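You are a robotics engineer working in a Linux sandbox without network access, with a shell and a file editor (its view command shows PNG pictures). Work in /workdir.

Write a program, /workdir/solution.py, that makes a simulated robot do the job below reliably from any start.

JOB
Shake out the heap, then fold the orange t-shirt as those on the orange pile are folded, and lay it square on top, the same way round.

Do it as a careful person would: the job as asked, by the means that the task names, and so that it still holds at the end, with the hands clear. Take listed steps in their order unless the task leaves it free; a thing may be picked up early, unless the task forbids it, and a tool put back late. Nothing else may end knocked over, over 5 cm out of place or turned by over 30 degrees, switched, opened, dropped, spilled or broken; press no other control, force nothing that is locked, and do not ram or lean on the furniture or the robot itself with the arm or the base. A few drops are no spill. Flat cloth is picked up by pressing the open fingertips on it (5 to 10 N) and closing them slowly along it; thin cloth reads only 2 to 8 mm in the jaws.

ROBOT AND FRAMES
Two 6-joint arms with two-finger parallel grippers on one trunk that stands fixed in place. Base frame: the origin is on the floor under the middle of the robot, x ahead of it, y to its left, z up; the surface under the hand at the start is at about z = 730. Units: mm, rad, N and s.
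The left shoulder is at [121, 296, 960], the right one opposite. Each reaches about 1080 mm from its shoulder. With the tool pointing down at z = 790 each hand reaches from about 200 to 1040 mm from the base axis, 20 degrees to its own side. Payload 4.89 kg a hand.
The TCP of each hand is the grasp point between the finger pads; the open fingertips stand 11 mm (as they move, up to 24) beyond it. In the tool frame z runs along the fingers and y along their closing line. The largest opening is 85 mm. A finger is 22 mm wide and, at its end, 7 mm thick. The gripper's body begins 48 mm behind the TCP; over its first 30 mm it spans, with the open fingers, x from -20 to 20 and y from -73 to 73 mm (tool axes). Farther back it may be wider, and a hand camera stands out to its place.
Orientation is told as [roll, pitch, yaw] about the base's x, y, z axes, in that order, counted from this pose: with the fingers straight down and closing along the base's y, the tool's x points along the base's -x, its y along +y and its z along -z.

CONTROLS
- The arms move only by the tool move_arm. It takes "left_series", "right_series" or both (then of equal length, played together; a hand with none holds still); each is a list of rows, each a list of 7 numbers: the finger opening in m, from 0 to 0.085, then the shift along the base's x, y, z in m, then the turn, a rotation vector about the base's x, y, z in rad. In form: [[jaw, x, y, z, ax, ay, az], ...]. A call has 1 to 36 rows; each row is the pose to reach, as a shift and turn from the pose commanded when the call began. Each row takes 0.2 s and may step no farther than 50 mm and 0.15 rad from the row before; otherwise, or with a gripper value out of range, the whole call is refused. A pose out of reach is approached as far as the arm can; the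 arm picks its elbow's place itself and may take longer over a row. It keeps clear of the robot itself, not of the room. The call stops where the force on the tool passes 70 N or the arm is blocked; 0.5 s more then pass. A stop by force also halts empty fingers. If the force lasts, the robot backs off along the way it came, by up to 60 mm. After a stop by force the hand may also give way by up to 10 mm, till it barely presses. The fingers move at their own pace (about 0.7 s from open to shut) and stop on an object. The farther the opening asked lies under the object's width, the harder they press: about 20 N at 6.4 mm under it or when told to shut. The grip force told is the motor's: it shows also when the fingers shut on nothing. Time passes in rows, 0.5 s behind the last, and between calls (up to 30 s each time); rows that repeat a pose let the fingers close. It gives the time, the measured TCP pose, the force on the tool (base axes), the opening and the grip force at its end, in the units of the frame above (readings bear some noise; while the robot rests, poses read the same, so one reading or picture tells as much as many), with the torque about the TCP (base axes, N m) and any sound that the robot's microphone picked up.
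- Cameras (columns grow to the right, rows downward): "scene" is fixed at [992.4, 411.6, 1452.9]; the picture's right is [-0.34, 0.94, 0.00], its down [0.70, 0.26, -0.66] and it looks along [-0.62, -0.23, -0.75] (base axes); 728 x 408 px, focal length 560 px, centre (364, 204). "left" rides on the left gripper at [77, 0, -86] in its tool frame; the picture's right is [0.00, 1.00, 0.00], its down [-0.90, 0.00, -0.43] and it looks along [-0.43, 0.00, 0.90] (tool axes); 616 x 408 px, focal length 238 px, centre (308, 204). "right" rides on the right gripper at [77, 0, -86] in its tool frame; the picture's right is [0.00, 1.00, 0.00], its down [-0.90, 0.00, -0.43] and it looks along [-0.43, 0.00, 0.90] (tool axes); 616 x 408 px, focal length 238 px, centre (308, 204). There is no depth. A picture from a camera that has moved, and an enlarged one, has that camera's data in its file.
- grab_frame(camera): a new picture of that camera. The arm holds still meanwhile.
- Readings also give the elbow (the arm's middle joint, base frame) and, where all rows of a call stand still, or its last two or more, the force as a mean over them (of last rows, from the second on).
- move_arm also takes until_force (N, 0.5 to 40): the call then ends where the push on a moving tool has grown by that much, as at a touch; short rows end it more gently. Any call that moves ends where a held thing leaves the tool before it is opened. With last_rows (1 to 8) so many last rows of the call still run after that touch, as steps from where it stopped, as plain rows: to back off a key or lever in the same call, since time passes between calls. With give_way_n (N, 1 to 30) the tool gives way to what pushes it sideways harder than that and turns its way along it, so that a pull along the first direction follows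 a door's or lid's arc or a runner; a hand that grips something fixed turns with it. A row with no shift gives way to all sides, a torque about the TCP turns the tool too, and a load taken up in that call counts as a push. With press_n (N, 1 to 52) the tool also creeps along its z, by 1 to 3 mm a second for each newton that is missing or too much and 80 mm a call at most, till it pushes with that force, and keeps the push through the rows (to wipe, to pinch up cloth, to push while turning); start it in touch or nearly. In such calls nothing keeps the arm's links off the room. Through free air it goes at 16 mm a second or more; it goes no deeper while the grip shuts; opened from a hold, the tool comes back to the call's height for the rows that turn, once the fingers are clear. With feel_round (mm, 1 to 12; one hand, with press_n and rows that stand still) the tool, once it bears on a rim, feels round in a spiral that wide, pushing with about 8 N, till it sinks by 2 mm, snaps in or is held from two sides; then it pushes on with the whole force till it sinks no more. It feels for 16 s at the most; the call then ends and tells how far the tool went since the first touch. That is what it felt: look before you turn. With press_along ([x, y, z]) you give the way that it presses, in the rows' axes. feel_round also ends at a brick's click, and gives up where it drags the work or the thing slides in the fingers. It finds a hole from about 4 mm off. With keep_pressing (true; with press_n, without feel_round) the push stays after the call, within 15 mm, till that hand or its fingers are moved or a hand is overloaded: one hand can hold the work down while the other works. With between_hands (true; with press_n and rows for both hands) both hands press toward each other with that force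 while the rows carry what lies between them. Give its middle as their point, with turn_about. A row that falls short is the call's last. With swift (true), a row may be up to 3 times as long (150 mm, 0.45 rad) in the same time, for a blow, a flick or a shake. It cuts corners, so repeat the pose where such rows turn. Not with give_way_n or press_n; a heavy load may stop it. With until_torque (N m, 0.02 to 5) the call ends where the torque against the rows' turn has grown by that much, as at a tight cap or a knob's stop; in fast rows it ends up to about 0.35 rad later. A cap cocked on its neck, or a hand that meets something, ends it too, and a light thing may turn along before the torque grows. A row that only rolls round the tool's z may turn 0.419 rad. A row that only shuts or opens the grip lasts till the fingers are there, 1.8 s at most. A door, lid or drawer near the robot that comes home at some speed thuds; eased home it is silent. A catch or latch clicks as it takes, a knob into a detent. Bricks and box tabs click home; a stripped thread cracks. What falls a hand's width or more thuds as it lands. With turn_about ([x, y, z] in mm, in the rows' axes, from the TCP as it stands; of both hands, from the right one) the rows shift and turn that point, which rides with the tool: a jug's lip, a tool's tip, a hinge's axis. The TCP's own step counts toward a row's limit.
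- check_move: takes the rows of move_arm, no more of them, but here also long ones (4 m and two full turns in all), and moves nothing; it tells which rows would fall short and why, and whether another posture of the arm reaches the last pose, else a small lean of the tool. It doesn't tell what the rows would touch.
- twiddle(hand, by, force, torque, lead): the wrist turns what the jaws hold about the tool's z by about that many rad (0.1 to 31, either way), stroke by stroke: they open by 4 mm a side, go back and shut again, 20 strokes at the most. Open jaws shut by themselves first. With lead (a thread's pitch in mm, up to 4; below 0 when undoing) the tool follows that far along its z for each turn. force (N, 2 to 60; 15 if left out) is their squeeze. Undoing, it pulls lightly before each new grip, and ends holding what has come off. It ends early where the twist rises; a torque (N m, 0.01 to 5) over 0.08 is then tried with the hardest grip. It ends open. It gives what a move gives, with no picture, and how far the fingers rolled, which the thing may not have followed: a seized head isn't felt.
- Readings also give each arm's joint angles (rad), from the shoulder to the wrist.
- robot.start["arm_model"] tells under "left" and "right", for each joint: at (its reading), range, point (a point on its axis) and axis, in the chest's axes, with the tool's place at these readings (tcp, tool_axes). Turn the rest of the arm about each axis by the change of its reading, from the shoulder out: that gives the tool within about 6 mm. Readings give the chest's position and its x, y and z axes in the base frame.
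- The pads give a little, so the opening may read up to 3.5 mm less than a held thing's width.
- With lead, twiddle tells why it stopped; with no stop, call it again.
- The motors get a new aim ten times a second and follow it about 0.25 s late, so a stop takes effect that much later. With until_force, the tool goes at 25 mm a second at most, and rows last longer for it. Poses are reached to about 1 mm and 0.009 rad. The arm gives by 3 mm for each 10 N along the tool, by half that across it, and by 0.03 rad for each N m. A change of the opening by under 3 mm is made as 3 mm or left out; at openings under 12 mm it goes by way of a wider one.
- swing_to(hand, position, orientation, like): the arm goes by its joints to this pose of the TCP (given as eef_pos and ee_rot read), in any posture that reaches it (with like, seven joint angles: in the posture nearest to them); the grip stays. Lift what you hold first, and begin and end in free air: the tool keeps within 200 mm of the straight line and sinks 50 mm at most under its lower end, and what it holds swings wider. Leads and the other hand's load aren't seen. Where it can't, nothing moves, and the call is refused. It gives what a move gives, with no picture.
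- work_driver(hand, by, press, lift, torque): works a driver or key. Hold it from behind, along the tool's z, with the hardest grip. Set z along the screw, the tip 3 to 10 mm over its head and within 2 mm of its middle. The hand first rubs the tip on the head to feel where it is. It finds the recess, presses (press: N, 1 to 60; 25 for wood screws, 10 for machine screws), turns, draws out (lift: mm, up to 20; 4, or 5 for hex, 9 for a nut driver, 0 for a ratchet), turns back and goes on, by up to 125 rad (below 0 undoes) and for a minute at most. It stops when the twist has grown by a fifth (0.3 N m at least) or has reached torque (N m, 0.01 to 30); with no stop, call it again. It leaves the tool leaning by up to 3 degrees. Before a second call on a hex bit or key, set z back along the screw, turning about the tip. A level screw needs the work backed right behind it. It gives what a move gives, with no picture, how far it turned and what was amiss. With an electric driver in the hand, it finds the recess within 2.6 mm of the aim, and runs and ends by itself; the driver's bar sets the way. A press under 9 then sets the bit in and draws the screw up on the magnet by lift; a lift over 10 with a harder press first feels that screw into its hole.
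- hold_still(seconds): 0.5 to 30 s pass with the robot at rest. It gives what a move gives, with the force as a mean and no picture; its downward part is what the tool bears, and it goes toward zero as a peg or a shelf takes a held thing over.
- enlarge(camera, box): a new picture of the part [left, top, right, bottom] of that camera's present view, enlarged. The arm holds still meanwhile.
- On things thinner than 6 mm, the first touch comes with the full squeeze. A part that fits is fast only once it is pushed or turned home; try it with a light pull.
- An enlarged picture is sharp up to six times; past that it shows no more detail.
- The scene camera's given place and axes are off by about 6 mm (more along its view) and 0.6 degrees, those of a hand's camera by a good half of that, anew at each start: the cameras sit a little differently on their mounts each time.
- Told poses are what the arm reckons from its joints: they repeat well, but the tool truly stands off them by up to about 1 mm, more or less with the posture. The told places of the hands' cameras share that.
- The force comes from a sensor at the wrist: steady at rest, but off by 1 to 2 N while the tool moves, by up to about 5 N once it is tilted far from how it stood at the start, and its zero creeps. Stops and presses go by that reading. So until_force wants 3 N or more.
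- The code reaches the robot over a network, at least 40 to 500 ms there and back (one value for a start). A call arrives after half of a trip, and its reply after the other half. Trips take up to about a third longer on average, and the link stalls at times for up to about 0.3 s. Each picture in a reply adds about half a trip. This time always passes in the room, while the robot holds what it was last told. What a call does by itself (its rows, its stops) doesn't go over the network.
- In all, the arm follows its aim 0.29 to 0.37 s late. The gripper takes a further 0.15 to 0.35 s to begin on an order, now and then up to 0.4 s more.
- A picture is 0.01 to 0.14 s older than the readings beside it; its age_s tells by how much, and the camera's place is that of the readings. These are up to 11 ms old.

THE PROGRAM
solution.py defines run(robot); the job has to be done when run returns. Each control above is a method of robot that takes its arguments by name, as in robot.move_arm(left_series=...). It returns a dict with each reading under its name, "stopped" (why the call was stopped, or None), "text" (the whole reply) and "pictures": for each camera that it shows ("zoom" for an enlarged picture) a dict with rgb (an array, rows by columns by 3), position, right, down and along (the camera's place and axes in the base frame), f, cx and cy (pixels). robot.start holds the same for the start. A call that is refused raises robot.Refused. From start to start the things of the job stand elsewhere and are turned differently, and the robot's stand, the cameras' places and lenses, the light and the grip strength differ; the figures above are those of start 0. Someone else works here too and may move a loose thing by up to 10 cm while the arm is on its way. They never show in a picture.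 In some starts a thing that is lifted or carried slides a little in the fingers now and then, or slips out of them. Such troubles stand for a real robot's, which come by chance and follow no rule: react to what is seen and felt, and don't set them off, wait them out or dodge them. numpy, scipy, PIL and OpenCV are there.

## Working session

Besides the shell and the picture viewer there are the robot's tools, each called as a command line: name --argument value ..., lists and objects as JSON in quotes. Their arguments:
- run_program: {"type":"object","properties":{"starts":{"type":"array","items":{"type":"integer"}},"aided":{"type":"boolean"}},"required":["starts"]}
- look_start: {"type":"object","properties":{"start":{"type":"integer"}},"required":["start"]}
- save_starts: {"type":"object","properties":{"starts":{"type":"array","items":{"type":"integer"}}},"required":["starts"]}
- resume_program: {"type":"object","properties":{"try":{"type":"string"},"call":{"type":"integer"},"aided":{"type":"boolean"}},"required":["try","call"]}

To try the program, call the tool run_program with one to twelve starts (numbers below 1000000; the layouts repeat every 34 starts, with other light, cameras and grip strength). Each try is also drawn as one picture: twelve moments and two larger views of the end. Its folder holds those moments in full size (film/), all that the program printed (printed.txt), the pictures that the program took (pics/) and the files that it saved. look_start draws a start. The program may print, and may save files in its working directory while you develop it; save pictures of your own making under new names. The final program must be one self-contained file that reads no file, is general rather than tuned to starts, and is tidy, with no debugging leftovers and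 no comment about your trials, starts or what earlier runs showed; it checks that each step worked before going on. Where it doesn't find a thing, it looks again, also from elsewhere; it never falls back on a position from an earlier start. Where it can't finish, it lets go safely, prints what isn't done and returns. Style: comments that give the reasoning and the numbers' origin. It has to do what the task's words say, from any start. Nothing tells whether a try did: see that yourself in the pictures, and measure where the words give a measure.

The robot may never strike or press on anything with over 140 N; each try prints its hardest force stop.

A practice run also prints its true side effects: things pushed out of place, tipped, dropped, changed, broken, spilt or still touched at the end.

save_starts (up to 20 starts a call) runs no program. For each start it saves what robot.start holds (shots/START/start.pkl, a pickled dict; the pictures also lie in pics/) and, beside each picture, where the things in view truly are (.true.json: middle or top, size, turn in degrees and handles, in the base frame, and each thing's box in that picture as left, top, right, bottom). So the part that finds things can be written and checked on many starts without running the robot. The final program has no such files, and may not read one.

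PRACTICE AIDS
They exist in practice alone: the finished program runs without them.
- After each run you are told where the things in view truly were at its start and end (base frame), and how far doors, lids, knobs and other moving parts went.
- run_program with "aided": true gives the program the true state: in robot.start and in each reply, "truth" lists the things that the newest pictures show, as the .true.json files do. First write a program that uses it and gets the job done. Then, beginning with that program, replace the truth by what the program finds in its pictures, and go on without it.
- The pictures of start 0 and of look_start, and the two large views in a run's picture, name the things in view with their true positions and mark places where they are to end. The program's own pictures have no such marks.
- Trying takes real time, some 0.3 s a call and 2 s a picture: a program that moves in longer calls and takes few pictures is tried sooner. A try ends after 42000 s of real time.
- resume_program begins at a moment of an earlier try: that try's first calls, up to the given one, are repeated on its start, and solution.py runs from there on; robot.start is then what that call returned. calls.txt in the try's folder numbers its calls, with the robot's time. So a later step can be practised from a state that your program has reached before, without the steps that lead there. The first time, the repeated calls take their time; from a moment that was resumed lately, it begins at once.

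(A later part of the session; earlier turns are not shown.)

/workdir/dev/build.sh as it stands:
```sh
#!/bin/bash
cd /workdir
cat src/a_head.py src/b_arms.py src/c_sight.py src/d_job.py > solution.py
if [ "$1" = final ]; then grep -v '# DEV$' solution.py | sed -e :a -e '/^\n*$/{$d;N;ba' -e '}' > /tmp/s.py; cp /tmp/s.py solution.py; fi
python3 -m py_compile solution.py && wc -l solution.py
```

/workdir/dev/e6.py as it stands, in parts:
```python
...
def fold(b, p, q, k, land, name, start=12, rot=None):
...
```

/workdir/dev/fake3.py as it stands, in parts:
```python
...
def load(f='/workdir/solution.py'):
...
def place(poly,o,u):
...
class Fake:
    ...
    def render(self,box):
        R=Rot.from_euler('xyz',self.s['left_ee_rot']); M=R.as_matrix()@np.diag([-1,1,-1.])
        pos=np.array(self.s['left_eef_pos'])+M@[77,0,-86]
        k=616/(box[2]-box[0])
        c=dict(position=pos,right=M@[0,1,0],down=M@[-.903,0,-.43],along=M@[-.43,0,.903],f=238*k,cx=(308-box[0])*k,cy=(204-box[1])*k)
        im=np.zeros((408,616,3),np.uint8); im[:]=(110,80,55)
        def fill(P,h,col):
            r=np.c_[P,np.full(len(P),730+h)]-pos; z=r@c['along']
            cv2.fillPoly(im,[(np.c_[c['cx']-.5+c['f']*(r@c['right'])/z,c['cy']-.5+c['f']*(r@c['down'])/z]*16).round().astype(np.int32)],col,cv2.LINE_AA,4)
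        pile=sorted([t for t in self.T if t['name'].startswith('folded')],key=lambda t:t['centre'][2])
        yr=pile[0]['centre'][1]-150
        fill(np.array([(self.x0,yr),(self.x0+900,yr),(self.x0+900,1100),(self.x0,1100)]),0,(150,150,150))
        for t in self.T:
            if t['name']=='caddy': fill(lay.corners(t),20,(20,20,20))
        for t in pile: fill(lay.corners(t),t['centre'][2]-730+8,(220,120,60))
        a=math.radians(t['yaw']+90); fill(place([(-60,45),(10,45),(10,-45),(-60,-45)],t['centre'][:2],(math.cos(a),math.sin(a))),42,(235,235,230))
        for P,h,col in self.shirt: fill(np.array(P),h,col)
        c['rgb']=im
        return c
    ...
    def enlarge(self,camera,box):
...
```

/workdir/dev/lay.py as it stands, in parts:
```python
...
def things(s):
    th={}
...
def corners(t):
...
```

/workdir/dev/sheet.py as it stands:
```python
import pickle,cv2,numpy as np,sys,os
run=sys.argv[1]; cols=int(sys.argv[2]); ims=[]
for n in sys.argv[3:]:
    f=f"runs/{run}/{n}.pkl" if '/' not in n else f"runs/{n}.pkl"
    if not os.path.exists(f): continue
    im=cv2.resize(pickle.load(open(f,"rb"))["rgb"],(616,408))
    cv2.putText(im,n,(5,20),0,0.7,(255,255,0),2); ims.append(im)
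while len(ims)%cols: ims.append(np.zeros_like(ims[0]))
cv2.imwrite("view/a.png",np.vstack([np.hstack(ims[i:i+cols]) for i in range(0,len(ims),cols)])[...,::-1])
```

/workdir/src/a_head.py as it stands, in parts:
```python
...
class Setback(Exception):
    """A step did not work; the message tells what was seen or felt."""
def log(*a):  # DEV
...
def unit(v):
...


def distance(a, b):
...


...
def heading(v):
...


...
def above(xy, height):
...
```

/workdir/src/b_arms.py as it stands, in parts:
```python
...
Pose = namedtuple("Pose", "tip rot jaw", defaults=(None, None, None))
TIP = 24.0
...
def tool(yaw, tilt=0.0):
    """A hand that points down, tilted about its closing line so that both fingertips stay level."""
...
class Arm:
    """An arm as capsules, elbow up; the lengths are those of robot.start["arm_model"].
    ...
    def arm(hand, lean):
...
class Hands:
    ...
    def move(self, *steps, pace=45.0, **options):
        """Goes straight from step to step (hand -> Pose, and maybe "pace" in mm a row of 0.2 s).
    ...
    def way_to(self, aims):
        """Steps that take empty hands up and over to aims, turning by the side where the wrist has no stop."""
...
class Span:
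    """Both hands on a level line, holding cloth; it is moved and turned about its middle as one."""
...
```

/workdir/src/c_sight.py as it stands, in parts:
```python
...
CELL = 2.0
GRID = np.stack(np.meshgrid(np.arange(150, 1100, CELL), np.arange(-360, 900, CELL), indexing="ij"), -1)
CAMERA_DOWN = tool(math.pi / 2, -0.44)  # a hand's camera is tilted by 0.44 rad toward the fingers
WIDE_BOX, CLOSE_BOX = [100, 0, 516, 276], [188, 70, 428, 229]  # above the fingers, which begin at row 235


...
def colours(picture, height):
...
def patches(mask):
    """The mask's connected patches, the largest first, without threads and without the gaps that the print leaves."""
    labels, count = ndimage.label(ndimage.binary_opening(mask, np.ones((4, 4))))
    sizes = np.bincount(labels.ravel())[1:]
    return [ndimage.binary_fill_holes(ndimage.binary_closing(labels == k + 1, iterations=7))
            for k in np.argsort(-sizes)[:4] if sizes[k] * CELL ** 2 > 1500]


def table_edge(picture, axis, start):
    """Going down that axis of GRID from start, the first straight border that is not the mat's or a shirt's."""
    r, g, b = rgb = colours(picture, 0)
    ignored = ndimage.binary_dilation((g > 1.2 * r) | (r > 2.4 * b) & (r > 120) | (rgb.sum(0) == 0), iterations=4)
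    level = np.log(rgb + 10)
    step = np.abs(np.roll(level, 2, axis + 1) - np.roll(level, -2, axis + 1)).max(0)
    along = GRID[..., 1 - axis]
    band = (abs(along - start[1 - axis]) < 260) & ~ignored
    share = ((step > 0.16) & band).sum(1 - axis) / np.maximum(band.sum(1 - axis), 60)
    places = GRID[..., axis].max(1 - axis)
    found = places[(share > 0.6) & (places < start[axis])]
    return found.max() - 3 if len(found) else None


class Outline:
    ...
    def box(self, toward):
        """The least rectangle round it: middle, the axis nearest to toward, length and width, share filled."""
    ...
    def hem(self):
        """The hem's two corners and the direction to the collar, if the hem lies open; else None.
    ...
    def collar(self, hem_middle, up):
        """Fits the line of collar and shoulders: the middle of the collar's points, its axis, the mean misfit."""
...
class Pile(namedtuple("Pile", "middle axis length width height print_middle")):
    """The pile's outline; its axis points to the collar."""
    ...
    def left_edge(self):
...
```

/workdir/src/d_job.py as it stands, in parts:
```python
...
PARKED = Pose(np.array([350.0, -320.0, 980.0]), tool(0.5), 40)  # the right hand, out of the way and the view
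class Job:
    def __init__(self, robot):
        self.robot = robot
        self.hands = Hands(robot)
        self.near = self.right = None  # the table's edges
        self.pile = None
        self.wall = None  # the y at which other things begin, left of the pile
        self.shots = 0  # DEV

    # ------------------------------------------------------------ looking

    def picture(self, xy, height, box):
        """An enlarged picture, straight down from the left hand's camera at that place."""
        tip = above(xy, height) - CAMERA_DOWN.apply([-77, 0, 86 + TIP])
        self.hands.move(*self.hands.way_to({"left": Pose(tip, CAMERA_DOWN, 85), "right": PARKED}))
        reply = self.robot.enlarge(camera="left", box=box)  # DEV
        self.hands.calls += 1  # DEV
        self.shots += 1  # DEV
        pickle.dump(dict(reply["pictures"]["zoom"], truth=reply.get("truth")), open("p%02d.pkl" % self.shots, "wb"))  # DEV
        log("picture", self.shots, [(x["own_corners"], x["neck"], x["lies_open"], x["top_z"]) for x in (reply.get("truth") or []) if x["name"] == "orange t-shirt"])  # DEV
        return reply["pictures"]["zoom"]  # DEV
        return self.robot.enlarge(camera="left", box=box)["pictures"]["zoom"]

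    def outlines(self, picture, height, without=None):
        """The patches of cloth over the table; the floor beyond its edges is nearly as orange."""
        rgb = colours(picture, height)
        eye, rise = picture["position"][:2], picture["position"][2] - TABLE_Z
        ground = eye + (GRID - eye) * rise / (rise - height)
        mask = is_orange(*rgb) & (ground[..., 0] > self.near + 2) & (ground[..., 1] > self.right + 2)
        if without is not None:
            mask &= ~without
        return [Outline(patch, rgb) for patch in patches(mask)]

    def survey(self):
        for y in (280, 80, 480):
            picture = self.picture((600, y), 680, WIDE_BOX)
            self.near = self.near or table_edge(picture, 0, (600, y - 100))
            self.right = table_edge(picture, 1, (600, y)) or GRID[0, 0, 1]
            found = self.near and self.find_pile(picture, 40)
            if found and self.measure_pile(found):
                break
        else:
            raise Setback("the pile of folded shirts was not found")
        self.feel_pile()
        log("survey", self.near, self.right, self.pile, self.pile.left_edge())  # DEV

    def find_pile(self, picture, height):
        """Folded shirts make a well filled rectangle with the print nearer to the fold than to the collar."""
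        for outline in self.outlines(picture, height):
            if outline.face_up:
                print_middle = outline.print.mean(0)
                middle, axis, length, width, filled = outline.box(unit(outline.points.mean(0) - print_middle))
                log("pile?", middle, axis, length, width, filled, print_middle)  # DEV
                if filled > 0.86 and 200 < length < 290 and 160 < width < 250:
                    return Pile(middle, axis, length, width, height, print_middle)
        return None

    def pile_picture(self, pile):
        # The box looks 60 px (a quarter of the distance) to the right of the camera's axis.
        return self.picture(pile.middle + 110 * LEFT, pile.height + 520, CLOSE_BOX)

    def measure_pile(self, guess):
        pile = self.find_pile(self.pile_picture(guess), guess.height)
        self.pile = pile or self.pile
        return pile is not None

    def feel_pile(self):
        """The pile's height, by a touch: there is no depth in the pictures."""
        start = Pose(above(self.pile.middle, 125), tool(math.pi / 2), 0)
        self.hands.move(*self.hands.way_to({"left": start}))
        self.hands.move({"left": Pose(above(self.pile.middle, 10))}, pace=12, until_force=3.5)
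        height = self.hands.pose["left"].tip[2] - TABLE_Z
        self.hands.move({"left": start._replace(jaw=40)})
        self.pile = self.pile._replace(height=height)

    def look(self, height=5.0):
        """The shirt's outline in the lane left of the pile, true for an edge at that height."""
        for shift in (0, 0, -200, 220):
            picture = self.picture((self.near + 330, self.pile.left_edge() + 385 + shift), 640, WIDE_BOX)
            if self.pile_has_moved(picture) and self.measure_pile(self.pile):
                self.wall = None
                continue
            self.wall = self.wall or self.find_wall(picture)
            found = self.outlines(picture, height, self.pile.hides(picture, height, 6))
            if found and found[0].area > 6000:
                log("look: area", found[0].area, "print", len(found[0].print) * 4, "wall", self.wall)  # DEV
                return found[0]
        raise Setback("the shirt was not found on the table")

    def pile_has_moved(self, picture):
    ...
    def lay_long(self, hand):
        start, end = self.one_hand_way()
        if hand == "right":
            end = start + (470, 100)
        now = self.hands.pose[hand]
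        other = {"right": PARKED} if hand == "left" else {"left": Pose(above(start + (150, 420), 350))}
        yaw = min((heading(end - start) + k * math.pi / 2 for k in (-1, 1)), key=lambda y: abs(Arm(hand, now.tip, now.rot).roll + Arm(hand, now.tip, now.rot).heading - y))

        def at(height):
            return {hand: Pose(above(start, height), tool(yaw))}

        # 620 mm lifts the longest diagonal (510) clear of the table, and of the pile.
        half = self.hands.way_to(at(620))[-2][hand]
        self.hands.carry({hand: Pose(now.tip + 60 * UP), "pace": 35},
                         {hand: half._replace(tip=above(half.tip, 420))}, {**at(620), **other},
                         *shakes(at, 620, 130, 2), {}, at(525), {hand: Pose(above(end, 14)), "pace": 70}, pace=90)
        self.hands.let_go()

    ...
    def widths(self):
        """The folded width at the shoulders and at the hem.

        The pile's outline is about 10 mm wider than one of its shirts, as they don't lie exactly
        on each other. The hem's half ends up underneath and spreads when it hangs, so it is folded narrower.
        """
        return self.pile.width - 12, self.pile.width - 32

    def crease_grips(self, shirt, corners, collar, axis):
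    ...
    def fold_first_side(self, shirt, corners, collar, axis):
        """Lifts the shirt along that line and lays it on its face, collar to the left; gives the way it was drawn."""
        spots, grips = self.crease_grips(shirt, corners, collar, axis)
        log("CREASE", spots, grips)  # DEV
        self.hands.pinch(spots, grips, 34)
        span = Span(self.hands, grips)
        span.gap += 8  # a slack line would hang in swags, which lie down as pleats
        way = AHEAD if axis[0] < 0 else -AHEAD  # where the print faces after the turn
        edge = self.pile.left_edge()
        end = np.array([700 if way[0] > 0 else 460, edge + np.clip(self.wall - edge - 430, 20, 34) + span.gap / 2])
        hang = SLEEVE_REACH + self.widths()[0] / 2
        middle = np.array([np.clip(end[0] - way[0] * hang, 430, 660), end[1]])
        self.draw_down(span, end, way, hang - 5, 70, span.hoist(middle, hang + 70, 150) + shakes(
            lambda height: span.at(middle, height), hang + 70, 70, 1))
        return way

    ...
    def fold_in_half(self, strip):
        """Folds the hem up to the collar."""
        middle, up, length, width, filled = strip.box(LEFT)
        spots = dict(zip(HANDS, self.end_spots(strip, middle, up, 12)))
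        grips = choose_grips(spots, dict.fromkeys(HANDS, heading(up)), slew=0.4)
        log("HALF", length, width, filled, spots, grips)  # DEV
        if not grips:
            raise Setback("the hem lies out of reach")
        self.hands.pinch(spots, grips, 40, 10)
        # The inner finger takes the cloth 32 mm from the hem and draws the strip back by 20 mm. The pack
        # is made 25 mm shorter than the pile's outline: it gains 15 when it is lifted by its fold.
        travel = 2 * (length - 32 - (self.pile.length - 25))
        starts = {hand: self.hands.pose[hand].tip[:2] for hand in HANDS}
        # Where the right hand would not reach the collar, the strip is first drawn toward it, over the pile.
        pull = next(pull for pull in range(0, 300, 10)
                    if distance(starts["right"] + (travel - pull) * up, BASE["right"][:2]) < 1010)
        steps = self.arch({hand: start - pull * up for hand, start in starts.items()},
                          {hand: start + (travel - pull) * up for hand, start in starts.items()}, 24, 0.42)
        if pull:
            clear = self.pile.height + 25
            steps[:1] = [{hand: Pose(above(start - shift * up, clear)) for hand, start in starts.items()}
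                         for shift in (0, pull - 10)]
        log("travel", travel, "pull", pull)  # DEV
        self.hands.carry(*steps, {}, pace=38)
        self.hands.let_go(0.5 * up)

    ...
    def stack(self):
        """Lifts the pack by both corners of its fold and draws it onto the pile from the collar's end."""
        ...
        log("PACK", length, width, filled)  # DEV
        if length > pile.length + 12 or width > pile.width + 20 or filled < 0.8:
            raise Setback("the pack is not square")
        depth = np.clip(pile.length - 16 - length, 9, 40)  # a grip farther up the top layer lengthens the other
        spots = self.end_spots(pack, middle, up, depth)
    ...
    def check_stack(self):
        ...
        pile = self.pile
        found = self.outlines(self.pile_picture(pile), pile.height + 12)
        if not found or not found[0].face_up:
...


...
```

```bash
cd /workdir; cat > dev/t3.py <<'EOF'
import sys,re; sys.path.insert(0,'dev'); import lay,numpy as np,math
for d in sys.argv[1:]:
    s=int(d.split('start')[1]); T=lay.things(s%34); heap=[t for t in T if t['name']=='orange t-shirt'][0]; x0=220+50*round((heap['centre'][0]-655)/50)
    P=sorted([t for t in T if t['name'].startswith('folded')],key=lambda t:-t['centre'][2]); E=np.vstack([lay.corners(t) for t in P])[:,1].max()
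    print(s,'x0',x0,'top',P[0]['centre'][:2],P[0]['yaw']+90,'low',P[1]['centre'][:2],'edge %d'%E,'caddy',[round(lay.corners(t)[:,1].min()) for t in T if t['name']=='caddy'])
    for l in open(d+'/log.txt'):
        if l.startswith('pile?'): print('    ',l.strip())
        elif l.startswith('survey'):
            v=[float(x) for x in re.findall(r'-?\d+\.\d*(?:e-?\d+)?',l.replace('float64',''))]
            print('     near %d right %d mid %.0f %.0f yaw %.1f L %.0f W %.0f H %.1f print %.0f %.0f edge %.0f'%(v[0],v[1],v[2],v[3],math.degrees(math.atan2(v[5],v[4])),*v[6:12]))
        elif not l.startswith(('picture','  call')): print('    ',l.strip()[:200])
EOF
python3 dev/t3.py runs/014_*; cat runs/014_start38/log.txt | grep call
```

```text
38 x0 220 top [593.0, 55.0] 22.0 low [600.0, 63.0] edge 190 caddy [638]
     pile? [591.8, 72.4] [0.9, 0.4] 223.1 185.8 0.8 [566.5, 62.9]
     pile? [589.7, 65.9] [0.9, 0.4] 224.1 181.8 0.9 [541.2, 46.2]
     pile? [590.7, 68.3] [0.9, 0.4] 223.3 183.2 0.9 [542.2, 47.0]
     near 219 right -149 mid 591 68 yaw 21.8 L 223 W 183 H 41.2 print 542 47 edge 195
     look: area 26380.0 print 4 wall 652.0
40 x0 270 top [638.0, -53.0] -10.0 low [648.0, -56.0] edge 61 caddy [538]
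     pile? [630.4, -44.0] [1.0, -0.2] 225.0 194.7 0.9 [583.0, -41.4]
     pile? [633.6, -48.4] [1.0, -0.2] 221.1 185.5 0.9 [584.8, -41.9]
     near 263 right -259 mid 634 -48 yaw -10.1 L 221 W 186 H 40.1 print 585 -42 edge 62
     look: area 26528.0 print 0 wall 548.0
45 x0 320 top [682.0, 11.0] 22.0 low [690.0, 19.0] edge 146 caddy [719]
     pile? [683.3, 20.5] [0.9, 0.4] 226.2 191.6 0.9 [635.9, -2.6]
     pile? [684.8, 17.5] [0.9, 0.4] 223.7 184.7 0.9 [636.0, -3.3]
     near 323 right -155 mid 685 18 yaw 21.8 L 224 W 185 H 39.6 print 636 -3 edge 145
     look: area 26292.0 print 16 wall 664.8
46 x0 270 top [641.0, -6.0] 20.0 low [649.0, 3.0] edge 126 caddy [565]
     pile? [639.9, 11.5] [0.9, 0.3] 226.7 188.5 0.9 [592.3, -11.1]
     pile? [640.1, 4.8] [0.9, 0.3] 224.2 183.1 0.9 [592.6, -14.4]
     near 273 right -245 mid 640 5 yaw 19.9 L 224 W 183 H 39.1 print 593 -14 edge 129
     look: area 26040.0 print 0 wall 576.0
47 x0 220 top [581.0, 57.0] -10.0 low [591.0, 54.0] edge 170 caddy [702]
     pile? [567.5, 59.8] [1.0, -0.2] 222.9 188.2 0.9 [517.4, 64.9]
     pile? [568.2, 58.6] [1.0, -0.2] 219.0 183.9 0.9 [518.5, 65.3]
     near 205 right -161 mid 568 59 yaw -10.1 L 219 W 184 H 40.0 print 519 65 edge 168
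     look: area 26356.0 print 8 wall 674.0
51 x0 220 top [591.0, 60.0] 21.0 low [599.0, 69.0] edge 194 caddy []
     pile? [587.4, 62.6] [0.9, 0.4] 230.7 191.1 0.9 [538.2, 50.4]
     pile? [587.9, 62.0] [0.9, 0.4] 226.5 187.4 0.9 [540.6, 42.1]
     near 211 right -163 mid 588 62 yaw 20.6 L 226 W 187 H 40.8 print 541 42 edge 190
     look: area 26956.0 print 0 wall 709.5
52 x0 220 top [596.0, 71.0] 4.0 low [608.0, 77.0] edge 173 caddy [713]
     pile? [593.4, 76.7] [1.0, 0.1] 224.0 186.4 0.9 [542.0, 69.6]
     pile? [593.5, 74.5] [1.0, 0.1] 219.7 183.0 0.9 [542.7, 69.7]
     near 217 right -157 mid 594 75 yaw 4.2 L 220 W 183 H 39.9 print 543 70 edge 174
     look: area 25016.0 print 364 wall 678.0
53 x0 220 top [591.0, 57.0] -22.0 low [600.0, 61.0] edge 195 caddy []
     pile? [594.1, 64.6] [0.9, -0.4] 225.2 190.7 0.9 [546.3, 80.9]
     pile? [594.2, 62.6] [0.9, -0.4] 222.8 185.7 0.9 [546.3, 81.1]
     near 223 right -157 mid 594 63 yaw -22.6 L 223 W 186 H 40.0 print 546 81 edge 191
     look: area 26736.0 print 0 wall 711.1
59 x0 320 top [662.0, -84.0] -15.0 low [671.0, -84.0] edge 39 caddy [666]
     pile? [658.8, -76.5] [1.0, -0.3] 230.8 194.8 0.9 [614.1, -70.4]
     pile? [660.6, -82.8] [1.0, -0.3] 225.6 185.6 0.9 [613.8, -72.0]
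     near 323 right -259 mid 661 -83 yaw -15.1 L 226 W 186 H 39.5 print 614 -72 edge 36
     look: area 29060.0 print 8 wall 542.0
62 x0 220 top [594.0, 69.0] 24.0 low [601.0, 76.0] edge 206 caddy [743]
     pile? [594.9, 72.2] [0.9, 0.4] 227.1 186.6 0.9 [544.6, 51.1]
     pile? [595.4, 74.3] [0.9, 0.4] 225.0 185.6 0.9 [548.9, 70.0]
     near 219 right -207 mid 595 74 yaw 23.7 L 225 W 186 H 40.5 print 549 70 edge 204
     look: area 26944.0 print 0 wall 706.0
66 x0 220 top [571.0, -89.0] -16.0 low [580.0, -88.0] edge 37 caddy [664]
     pile? [568.5, -79.2] [1.0, -0.3] 220.8 193.0 0.9 [519.2, -71.0]
     pile? [569.4, -85.5] [1.0, -0.3] 218.2 183.3 0.9 [520.7, -72.5]
     near 219 right -257 mid 569 -86 yaw -15.9 L 218 W 183 H 40.1 print 521 -72 edge 33
     look: area 25852.0 print 4 wall 538.0
67 x0 220 top [600.0, 19.0] -1.0 low [610.0, 21.0] edge 123 caddy [599]
     pile? [609.5, 25.0] [1.0, -0.0] 207.2 190.2 0.9 [579.3, 24.5]
     pile? [611.7, 23.3] [1.0, -0.0] 204.7 184.5 0.9 [578.9, 24.2]
     near 501 right -209 mid 612 23 yaw -1.2 L 205 W 184 H 40.6 print 579 24 edge 118
     look: area 26684.0 print 36 wall 637.6
  call 1 t=2.9 dt=2.9 real 5  l [600.0, 302.0, 1278.0] o=85.3 r [350.0, -320.0, 981.0] o=40.0
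  call 3 t=5.8 dt=2.9 real 5  l [600.0, 103.0, 1278.0] o=85.3 r [350.0, -320.0, 979.0] o=40.0
  call 5 t=8.4 dt=2.6 real 5  l [590.0, 198.0, 1157.0] o=85.3 r [350.0, -321.0, 979.0] o=40.0
  call 7 t=10.2 dt=1.8 real 3  l [591.0, 67.0, 855.0] o=0.0
  call 8 t=14.6 dt=4.4 real 12 stopped in row 9 (left hand): the force on the tool changed by as much as was asked; the c l [591.0, 67.0, 771.0] o=0.0
  call 9 t=15.7 dt=1.1 real 4  l [590.0, 69.0, 856.0] o=40.0
  call 10 t=17.6 dt=1.9 real 4  l [549.0, 602.0, 1239.0] o=85.3 r [350.0, -320.0, 980.0] o=40.0
```

```bash
cd /workdir; python3 dev/sheet.py x 3 014_start38/p01 014_start38/p02 014_start38/p04 014_start46/p01 014_start46/p02 014_start46/p03 014_start59/p01 014_start59/p02 014_start59/p03  014_start52/p01 014_start52/p02 014_start52/p03
```

```text
(no output)
```

View /workdir/view/a.png

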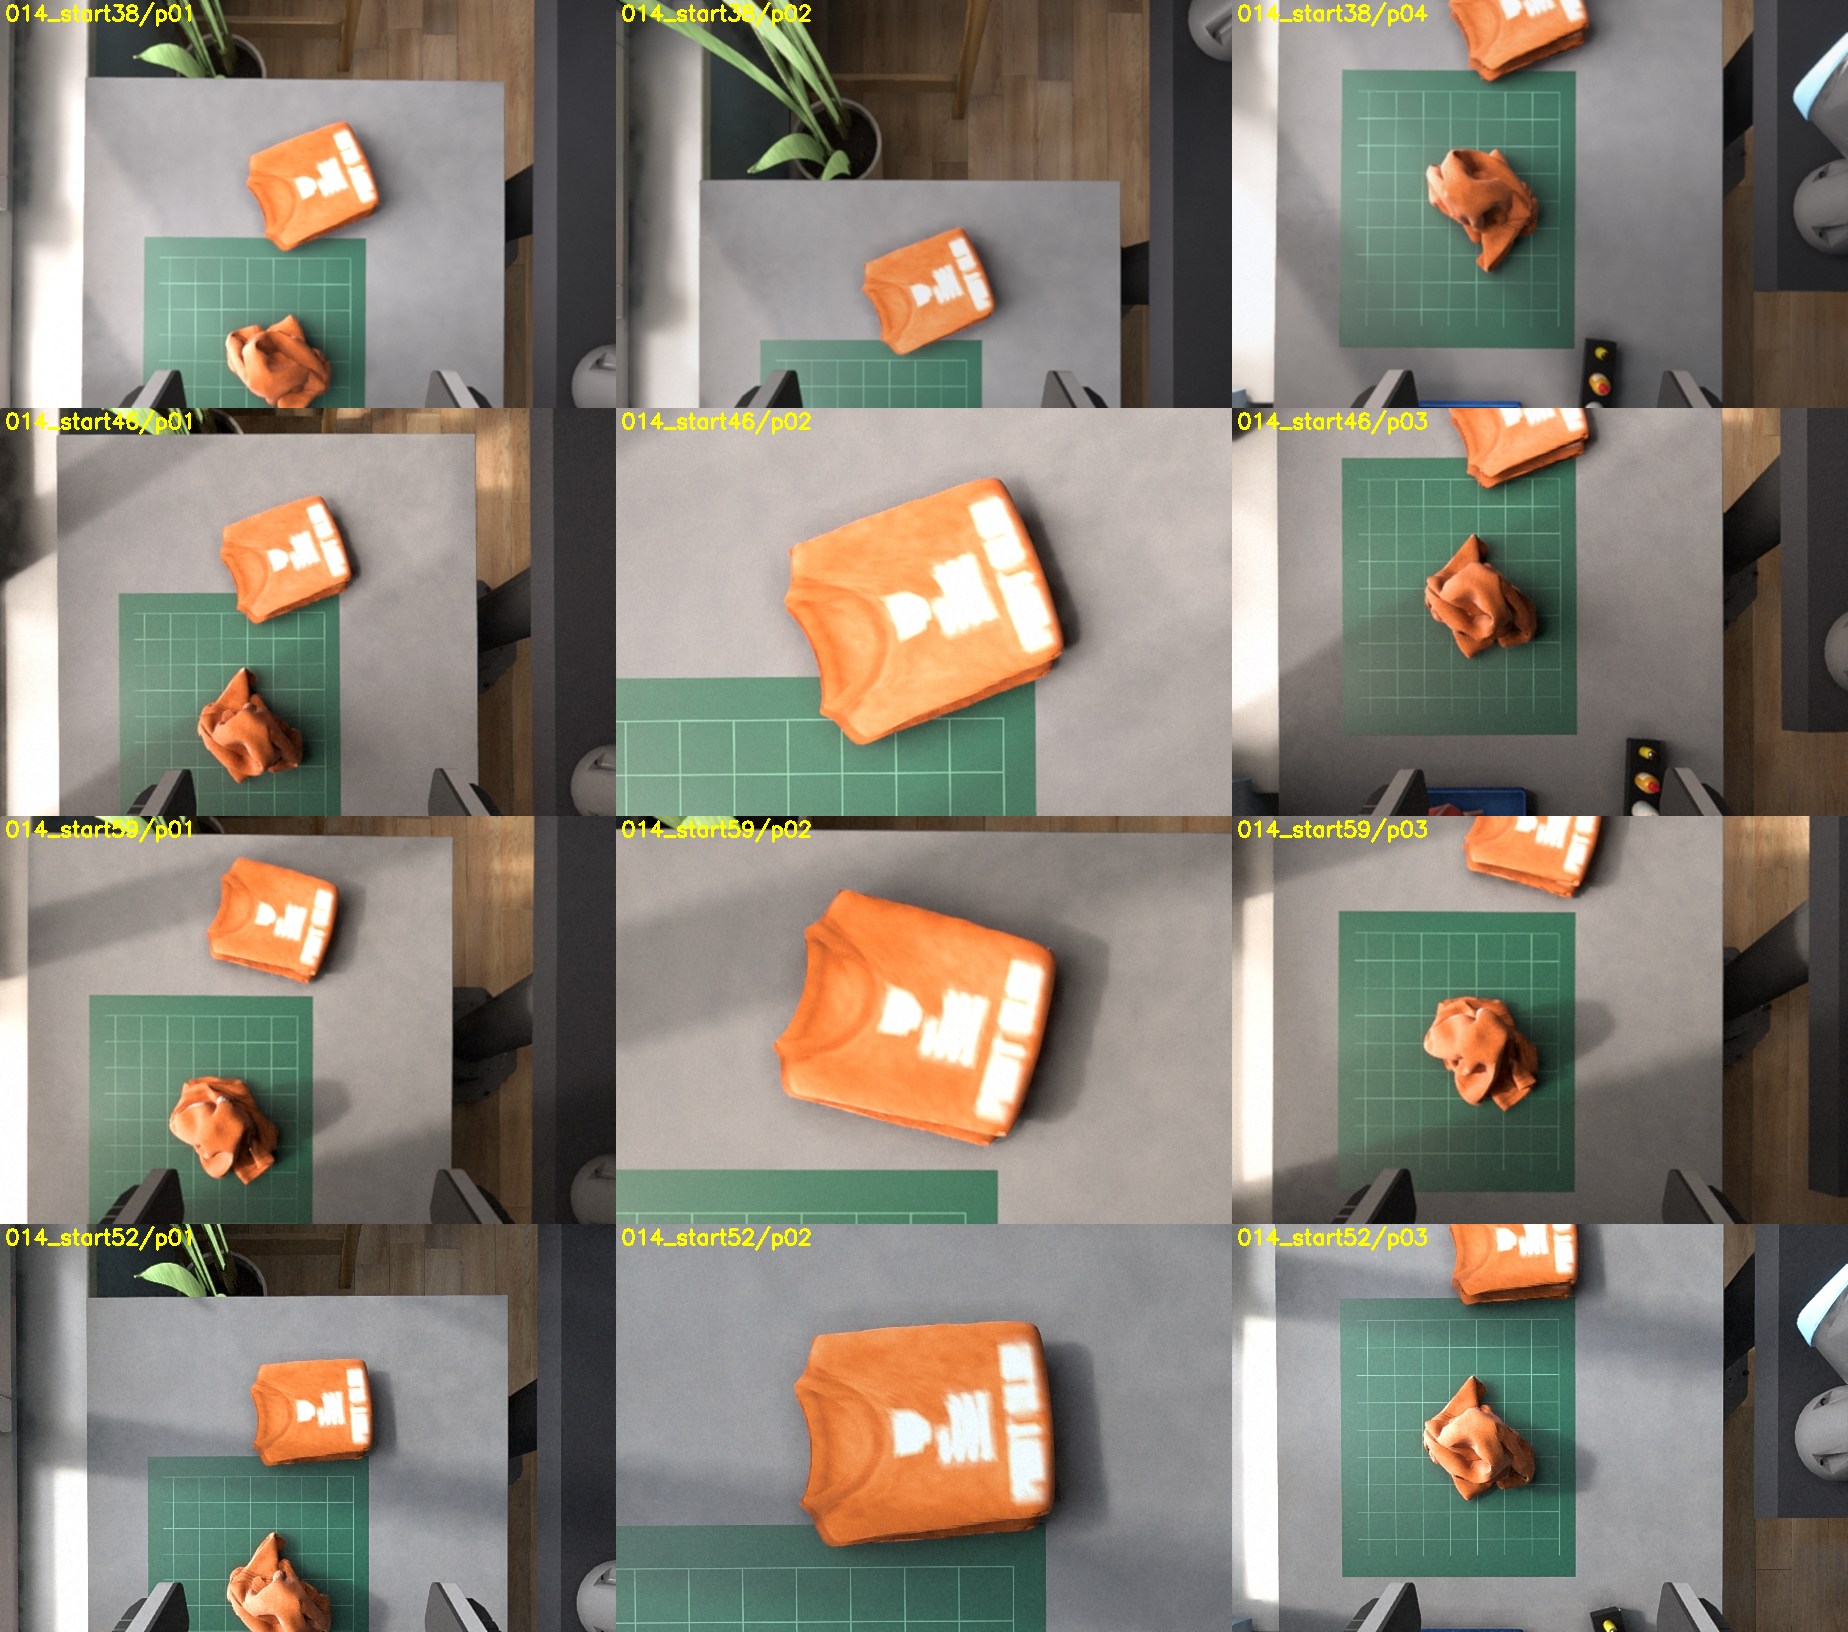

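```bash
cd /workdir; python3 dev/sheet.py x 3 014_start67/p01 014_start67/p02 014_start67/p03 014_start47/p01 014_start47/p02 014_start47/p03
```

```text
(no output)
```

View /workdir/view/a.png

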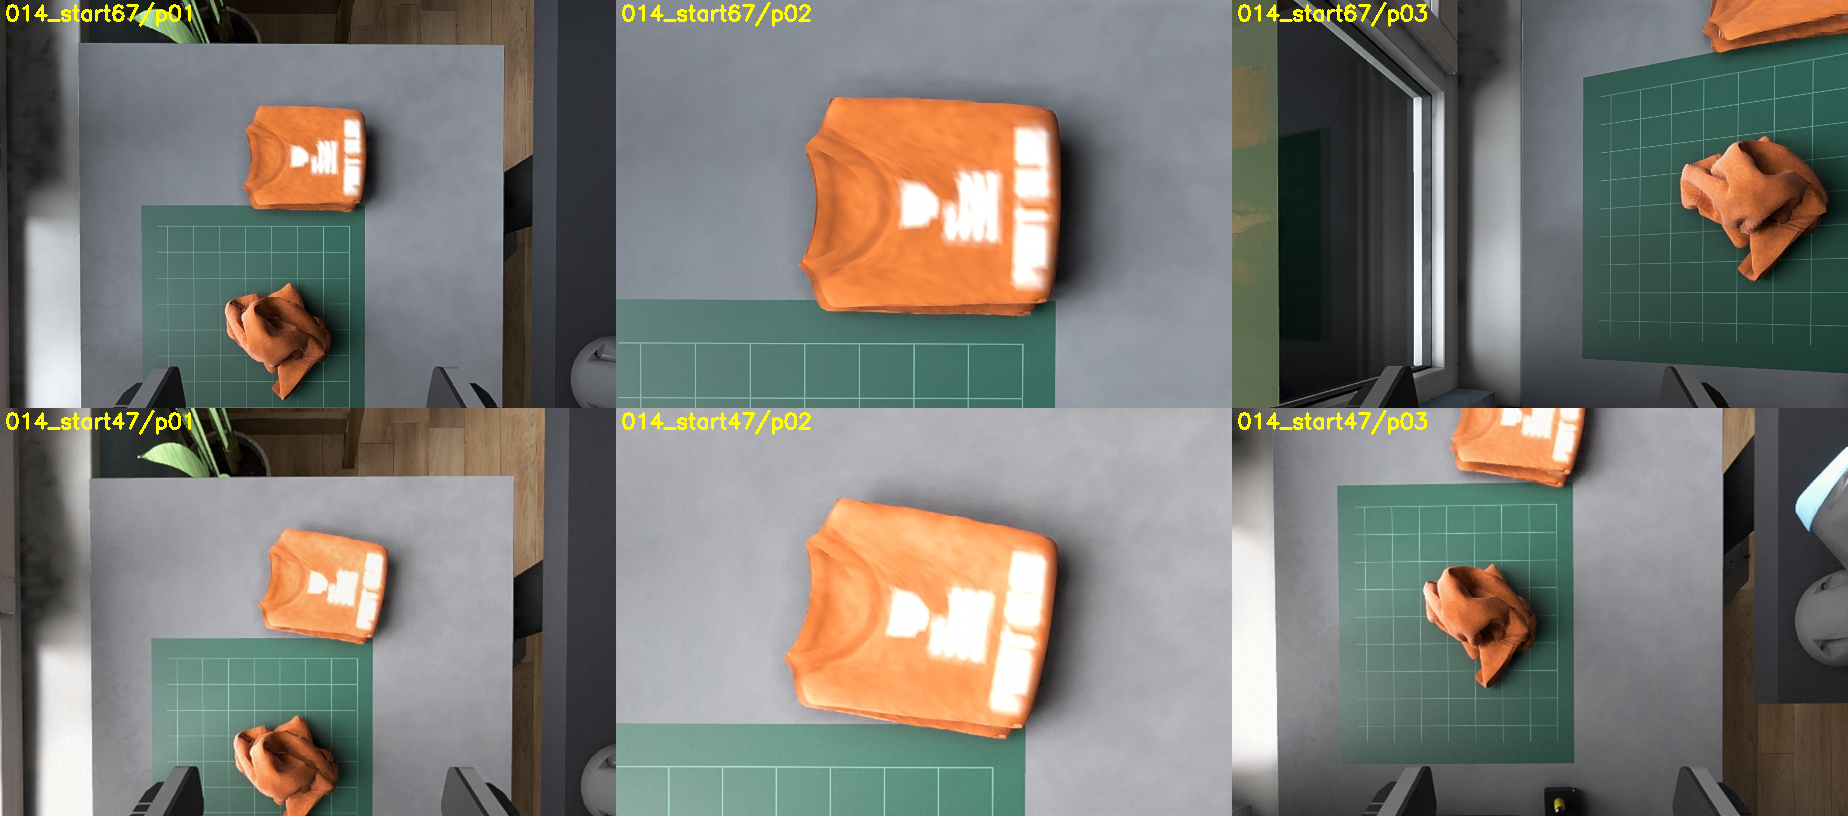

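```bash
cd /workdir; python3 - <<'EOF'
p='src/c_sight.py'; s=open(p).read()
s=s.replace('''CAMERA_DOWN = tool(math.pi / 2, -0.44)  # a hand's camera is tilted by 0.44 rad toward the fingers
WIDE_BOX, CLOSE_BOX = [100, 0, 516, 276], [188, 70, 428, 229]  # above the fingers, which begin at row 235
''','''CAMERA_TILT = 0.44  # a hand's camera looks toward the fingers by so many rad
WIDE_BOX, CLOSE_BOX = [100, 0, 516, 276], [188, 124, 428, 283]  # the open fingers only reach into their corners
''')
s=s.replace("np.maximum(band.sum(1 - axis), 60)","np.maximum(band.sum(1 - axis), 200)")
s=s.replace("ndimage.binary_closing(labels == k + 1, iterations=7)","ndimage.binary_closing(labels == k + 1, np.ones((3, 3)), 8)")
open(p,'w').write(s)

p='src/d_job.py'; s=open(p).read()
a=s.index("    def picture(self"); b=s.index("    def outlines(self")
s=s[:a]+'''    def picture(self, xy, box, yaw=math.pi / 2):
        """An enlarged picture, straight down from the left hand's camera, 640 mm over that place."""
        rot = tool(yaw, -CAMERA_TILT)
        tip = above(xy, 640) - rot.apply([-77, 0, 86 + TIP])
        self.hands.move(*self.hands.way_to({"left": Pose(tip, rot, 85), "right": PARKED}))
        reply = self.robot.enlarge(camera="left", box=box)
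        picture = reply["pictures"]["zoom"]
        picture = dict(picture, position=np.array(picture["position"]) - [*self.camera_error, 0])
        self.hands.calls += 1  # DEV
        self.shots += 1  # DEV
        pickle.dump(dict(picture, truth=reply.get("truth")), open("p%02d.pkl" % self.shots, "wb"))  # DEV
        log("picture", self.shots, [(x["own_corners"], x["neck"], x["lies_open"], x["top_z"]) for x in (reply.get("truth") or []) if x["name"] == "orange t-shirt"])  # DEV
        return picture

'''+s[b:]
a=s.index("    def survey(self"); b=s.index("    def feel_pile(self")
s=s[:a]+'''    def survey(self):
        for y in (260, 60, 460, 160):
            picture = self.picture((600, y), WIDE_BOX)
            self.near = self.near or table_edge(picture, 0, (600, y - 100))
            self.right = table_edge(picture, 1, (600, y)) or GRID[0, 0, 1]
            found = self.near and self.find_pile(picture, 40)
            if found and self.align_camera(found):
                break
        else:
            raise Setback("the pile of folded shirts was not found")
        self.feel_pile()
        log("survey", self.near, self.right, self.pile, self.pile.left_edge())  # DEV

    def find_pile(self, picture, height):
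        """Folded shirts make a well filled rectangle with the print nearer to the fold than to the collar."""
        for outline in self.outlines(picture, height):
            if outline.face_up:
                print_middle = outline.print.mean(0)
                middle, axis, length, width, filled = outline.box(unit(outline.points.mean(0) - print_middle))
                log("pile?", middle, axis, length, width, 100 * filled, print_middle, len(outline.print) * 4)  # DEV
                if filled > 0.82 and 200 < length < 270 and 160 < width < 230:
                    return Pile(middle, axis, length, width, height, print_middle)
        return None

    def measure_pile(self, guess, yaw=math.pi / 2):
        return self.find_pile(self.picture(guess.middle, CLOSE_BOX, yaw), guess.height)

    def align_camera(self, guess):
        """The camera sits a little off on its mount. Turned half round, it errs by as much the other way."""
        first, turned, again = views = [self.measure_pile(guess, side * math.pi / 2) for side in (1, -1, 1)]
        if not all(views) or distance(first.middle, again.middle) > 4:
            return False
        self.camera_error = error = (again.middle - turned.middle) / 2
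        self.near, self.right = self.near - error[0], self.right - error[1]
        self.pile = again._replace(middle=again.middle - error, print_middle=again.print_middle - error)
        log("camera error", error)  # DEV
        return True

'''+s[b:]
s=s.replace('''        self.near = self.right = None  # the table's edges
''','''        self.camera_error = np.zeros(2)
        self.near = self.right = None  # the table's edges
''')
s=s.replace('''        self.shots = 0  # DEV
''','''        self.over_pile = False  # the shirt has been carried there
        self.shots = 0  # DEV
''')
s=s.replace('''            picture = self.picture((self.near + 330, self.pile.left_edge() + 385 + shift), 640, WIDE_BOX)
            if self.pile_has_moved(picture) and self.measure_pile(self.pile):
                self.wall = None
                continue
''','''            picture = self.picture((self.near + 330, self.pile.left_edge() + 385 + shift), WIDE_BOX)
            moved = self.pile_has_moved(picture) and self.measure_pile(self.pile)
            if moved:
                self.pile, self.wall = moved, None
                continue
''')
s=s.replace('''        """The folded width at the shoulders and at the hem.

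        The pile's outline is about 10 mm wider than one of its shirts, as they don't lie exactly
        on each other. The hem's half ends up underneath and spreads when it hangs, so it is folded narrower.
        """
        return self.pile.width - 12, self.pile.width - 32
''','''        """The folded width at the shoulders and at the hem, which ends underneath and spreads when it hangs."""
        return self.pile.width + 4, self.pile.width - 14
''')
s=s.replace('''        # is made 25 mm shorter than the pile's outline: it gains 15 when it is lifted by its fold.
        travel = 2 * (length - 32 - (self.pile.length - 25))''','''        # is made 10 mm shorter than the pile: it gains as much when it is lifted by its fold.
        travel = 2 * (length - 32 - (self.pile.length - 10))''')
s=s.replace('''        self.measure_pile(self.pile)
        pack = self.look(14)''','''        self.pile = self.measure_pile(self.pile) or self.pile
        pack = self.look(14)''')
s=s.replace("if length > pile.length + 12 or width > pile.width + 20 or filled < 0.8:","if length > pile.length + 25 or width > pile.width + 30 or filled < 0.8:")
s=s.replace("np.clip(pile.length - 16 - length, 9, 40)","np.clip(pile.length - length, 9, 40)")
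s=s.replace('''        span = Span(self.hands, grips)
        span.gap += 5
''','''        self.over_pile = True
        span = Span(self.hands, grips)
        span.gap += 5
''')
s=s.replace("self.outlines(self.pile_picture(pile), pile.height + 12)","self.outlines(self.picture(pile.middle, CLOSE_BOX), pile.height + 12)")
s=s.replace('''        yaw = min((heading(end - start) + k * math.pi / 2 for k in (-1, 1)), key=lambda y: abs(Arm(hand, now.tip, now.rot).roll + Arm(hand, now.tip, now.rot).heading - y))
''','''        arm = Arm(hand, now.tip, now.rot)
        yaw = min((heading(end - start) + side * math.pi / 2 for side in (-1, 1)),
                  key=lambda option: abs(arm.heading + arm.roll - option))
''')
open(p,'w').write(s)
EOF
sed -i "s/for t in pile: fill(lay.corners(t),/for t in pile: fill(lay.corners(dict(t,size=[180,215])),/" dev/fake3.py
bash dev/build.sh; python3 dev/t1.py v 3 | head -20
```

```text
956 solution.py
picture 1 []
pile? [593.0, 6.0] [1.0, -0.0] 228.0 198.0 94.8 [563.7, -1.2] 6656
picture 2 []
pile? [592.0, 2.0] [1.0, -0.0] 226.0 186.0 96.2 [563.7, -0.7] 6496
picture 3 []
pile? [597.0, 1.0] [1.0, -0.0] 216.0 188.0 95.5 [564.0, -0.9] 6508
picture 4 []
pile? [592.0, 1.0] [1.0, -0.0] 226.0 188.0 95.4 [563.7, -0.6] 6508
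camera error [-2.5, 0.0]
survey 221.5 -145.0 Pile(middle=array([594.5,   1. ]), axis=array([ 1.0000000e+00, -2.4492936e-16]), length=(226.0), width=(188.0), height=(42.0), print_middle=array([566.24923171,  -0.63675476])) 95.0
picture 5 []
look: area 19732.0 print 0 wall 615.0
ONE {'left': array([573.72779   , 439.68265199])}
picture 6 []
look: area 42008.0 print 0 wall 615.0
TWO [728.0, 490.0] [376.0, 150.0]
taut 470.2
picture 7 []
look: area 115820.0 print 6760 wall 615.0
HEMcut: write error: Broken pipe
Exception ignored on flushing sys.stdout:
BrokenPipeError: [Errno 32] Broken pipe
```

```bash
cd /workdir; d=$(ls -dt /tmp/fk[0-9]* | head -1); head -12 $d/log.txt | cut -c1-150; python3 - <<EOF
import pickle,cv2,numpy as np
ims=[pickle.load(open('$d/p%02d.pkl'%k,'rb')) for k in (2,3,4)]
for i in ims: print({k:np.round(v,2) for k,v in i.items() if k in('position','along')})
cv2.imwrite('view/a.png',np.hstack([i['rgb'] for i in ims])[...,::-1])
EOF
```

```text
  call 1 t=2.0 dt=2.0 real 0  l [600.0, 283.0, 1238.0] o=85.0 r [350.0, -320.0, 980.0] o=40.0
picture 1 []
pile? [593.0, 6.0] [1.0, -0.0] 228.0 198.0 94.8 [563.7, -1.2] 6656
  call 3 t=3.6 dt=1.6 real 0  l [593.0, 29.0, 1238.0] o=85.0 r [350.0, -320.0, 980.0] o=40.0
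picture 2 []
pile? [592.0, 2.0] [1.0, -0.0] 226.0 186.0 96.2 [563.7, -0.7] 6496
  call 5 t=6.4 dt=2.8 real 0  l [593.0, -17.0, 1238.0] o=85.0 r [350.0, -320.0, 980.0] o=40.0
picture 3 []
pile? [597.0, 1.0] [1.0, -0.0] 216.0 188.0 95.5 [564.0, -0.9] 6508
  call 7 t=9.2 dt=2.8 real 0  l [593.0, 29.0, 1238.0] o=85.0 r [350.0, -320.0, 980.0] o=40.0
picture 4 []
pile? [592.0, 1.0] [1.0, -0.0] 226.0 188.0 95.4 [563.7, -0.6] 6508
{'position': array([ 593.  ,    5.96, 1370.01]), 'along': array([-0.,  0., -1.])}
{'position': array([ 544.7 ,    5.94, 1360.86]), 'along': array([ 0.37, -0.  , -0.93])}
{'position': array([ 589.83,    5.96, 1369.97]), 'along': array([ 0.02,  0.  , -1.  ])}
```

View /workdir/view/a.png

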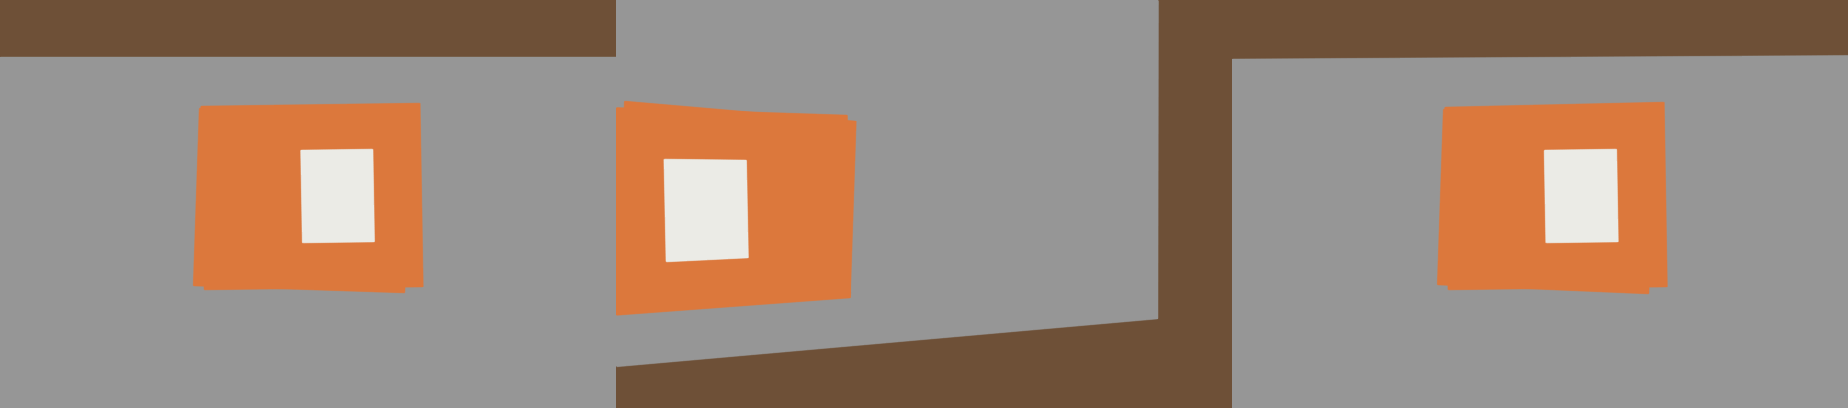

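```bash
cd /workdir; python3 - <<'EOF'
p='src/d_job.py'; s=open(p).read()
a=s.index("    def align_camera(self"); b=s.index("    def feel_pile(self")
s=s[:a]+s[b:]
s=s.replace('''    def survey(self):
        for y in (260, 60, 460, 160):''','''    def align_camera(self):
        """The camera sits a little off on its mount. Turned half round, it errs by as much the other way."""
        place = np.array([460.0, 380.0])  # near the shoulder, where the hand can turn at that height
        cell = np.round((place - GRID[0, 0]) / CELL).astype(int)
        window = np.s_[cell[0] - 56:cell[0] + 200, cell[1] - 50:cell[1] + 50]  # what the fingers hide in neither view
        turned, usual = (np.log(colours(self.picture(place, WIDE_BOX, yaw), 0)[1][window] + 10)
                         for yaw in (-math.pi / 2, math.pi / 2))
        shift, match = cv2.phaseCorrelate(turned, usual, cv2.createHanningWindow(usual.shape[::-1], cv2.CV_64F))
        if match > 0.1 and math.hypot(*shift) * CELL < 50:
            self.camera_error = np.array(shift[::-1]) * CELL / 2
        log("camera error", self.camera_error, 100 * match)  # DEV

    def survey(self):
        self.align_camera()
        for y in (260, 60, 460, 160):''')
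s=s.replace('''            if found and self.align_camera(found):
''','''            self.pile = found and self.measure_pile(found)
            if self.pile:
''')
s=s.replace('''    def measure_pile(self, guess, yaw=math.pi / 2):
        return self.find_pile(self.picture(guess.middle, CLOSE_BOX, yaw), guess.height)
''','''    def measure_pile(self, guess):
        return self.find_pile(self.pile_picture(guess), guess.height)

    def pile_picture(self, pile):
        return self.picture(pile.middle, CLOSE_BOX, height=540)
''')
s=s.replace('''    def picture(self, xy, box, yaw=math.pi / 2):
        """An enlarged picture, straight down from the left hand's camera, 640 mm over that place."""
        rot = tool(yaw, -CAMERA_TILT)
        tip = above(xy, 640) -''','''    def picture(self, xy, box, yaw=math.pi / 2, height=640):
        """An enlarged picture, straight down from the left hand's camera at that place."""
        rot = tool(yaw, -CAMERA_TILT)
        tip = above(xy, height) -''')
s=s.replace("self.outlines(self.picture(pile.middle, CLOSE_BOX), pile.height + 12)","self.outlines(self.pile_picture(pile), pile.height + 12)")
open(p,'w').write(s)
EOF
bash dev/build.sh; for s in 3 25 11; do python3 dev/t1.py v $s > /tmp/a.txt; head -9 /tmp/a.txt | grep -v picture; grep face /tmp/a.txt | cut -c1-80;  d=$(ls -dt /tmp/fk[0-9]* | head -1); python3 - <<EOF
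import pickle,cv2,numpy as np
for k in (1,2,3,4,5): 
    i=pickle.load(open('$d/p%02d.pkl'%k,'rb')); print(np.round(i['along'],2),end=' ')
print()
EOF
done
```

```text
962 solution.py
camera error [-0.0, 0.0] 107.7
pile? [593.0, 6.0] [1.0, -0.0] 228.0 198.0 94.8 [563.9, -1.6] 6596
pile? [592.0, 1.0] [1.0, 0.0] 226.0 184.0 96.6 [563.7, -0.4] 6464
survey 219.0 -145.0 Pile(middle=array([592.        ,   0.99999237]), axis=array([1., 0.]), length=(226.0), width=(184.0), height=(42.0), print_middle=array([ 5.63699257e+02, -4.44306931e-01])) 93.0
3 face True survey 14s cpu0.7 l0.4| look 2s cpu0.3 l0.4| one 12s cpu0.1 l0.2| tw
3 face False survey 14s cpu0.8 l0.4| look 2s cpu0.3 l0.4| one 12s cpu0.1 l0.2| t
[-0. -0. -1.] [ 0.  0. -1.] [ 0.  0. -1.] [ 0.  0. -1.] [-0.  0. -1.] 
camera error [0.0, -0.2] 101.8
pile? [664.3, -77.7] [1.0, -0.3] 221.1 196.4 95.9 [637.9, -78.5] 6700
pile? [665.2, -83.9] [1.0, -0.3] 224.1 184.6 96.1 [637.7, -77.2] 6472
survey 319.0 -235.0 Pile(middle=array([665.17236328, -83.93101501]), axis=array([ 0.96561575, -0.25997349]), length=(224.0916243648353), width=(184.5756566368688), height=(42.0), print_middle=array([637.6946848 , -77.24103832])) 34.3
25 face True survey 14s cpu0.7 l0.4| look 2s cpu0.3 l0.4| one 12s cpu0.1 l0.2| t
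25 face False survey 14s cpu0.6 l0.4| look 2s cpu0.3 l0.4| one 12s cpu0.1 l0.2| 
[ 0. -0. -1.] [-0.  0. -1.] [-0.  0. -1.] [-0.  0. -1.] [-0.  0. -1.] 
camera error [-0.0, 0.1] 108.2
pile? [682.8, 16.3] [0.9, 0.4] 228.4 196.3 94.9 [659.0, 0.9] 6616
pile? [684.1, 11.7] [0.9, 0.4] 225.8 186.7 95.3 [658.7, 1.5] 6464
survey 319.0 -131.0 Pile(middle=array([684.12329102,  11.67123413]), axis=array([0.93632918, 0.35112345]), length=(225.7826734939258), width=(186.69093025888907), height=(42.0), print_middle=array([658.72648515,   1.45420792])) 138.7
11 face True survey 14s cpu0.7 l0.4| look 2s cpu0.3 l0.4| one 13s cpu0.1 l0.3| t
11 face False survey 14s cpu0.7 l0.4| look 2s cpu0.3 l0.4| one 13s cpu0.1 l0.3| 
[ 0. -0. -1.] [-0.  0. -1.] [-0.  0. -1.] [-0.  0. -1.] [-0.  0. -1.] 
```

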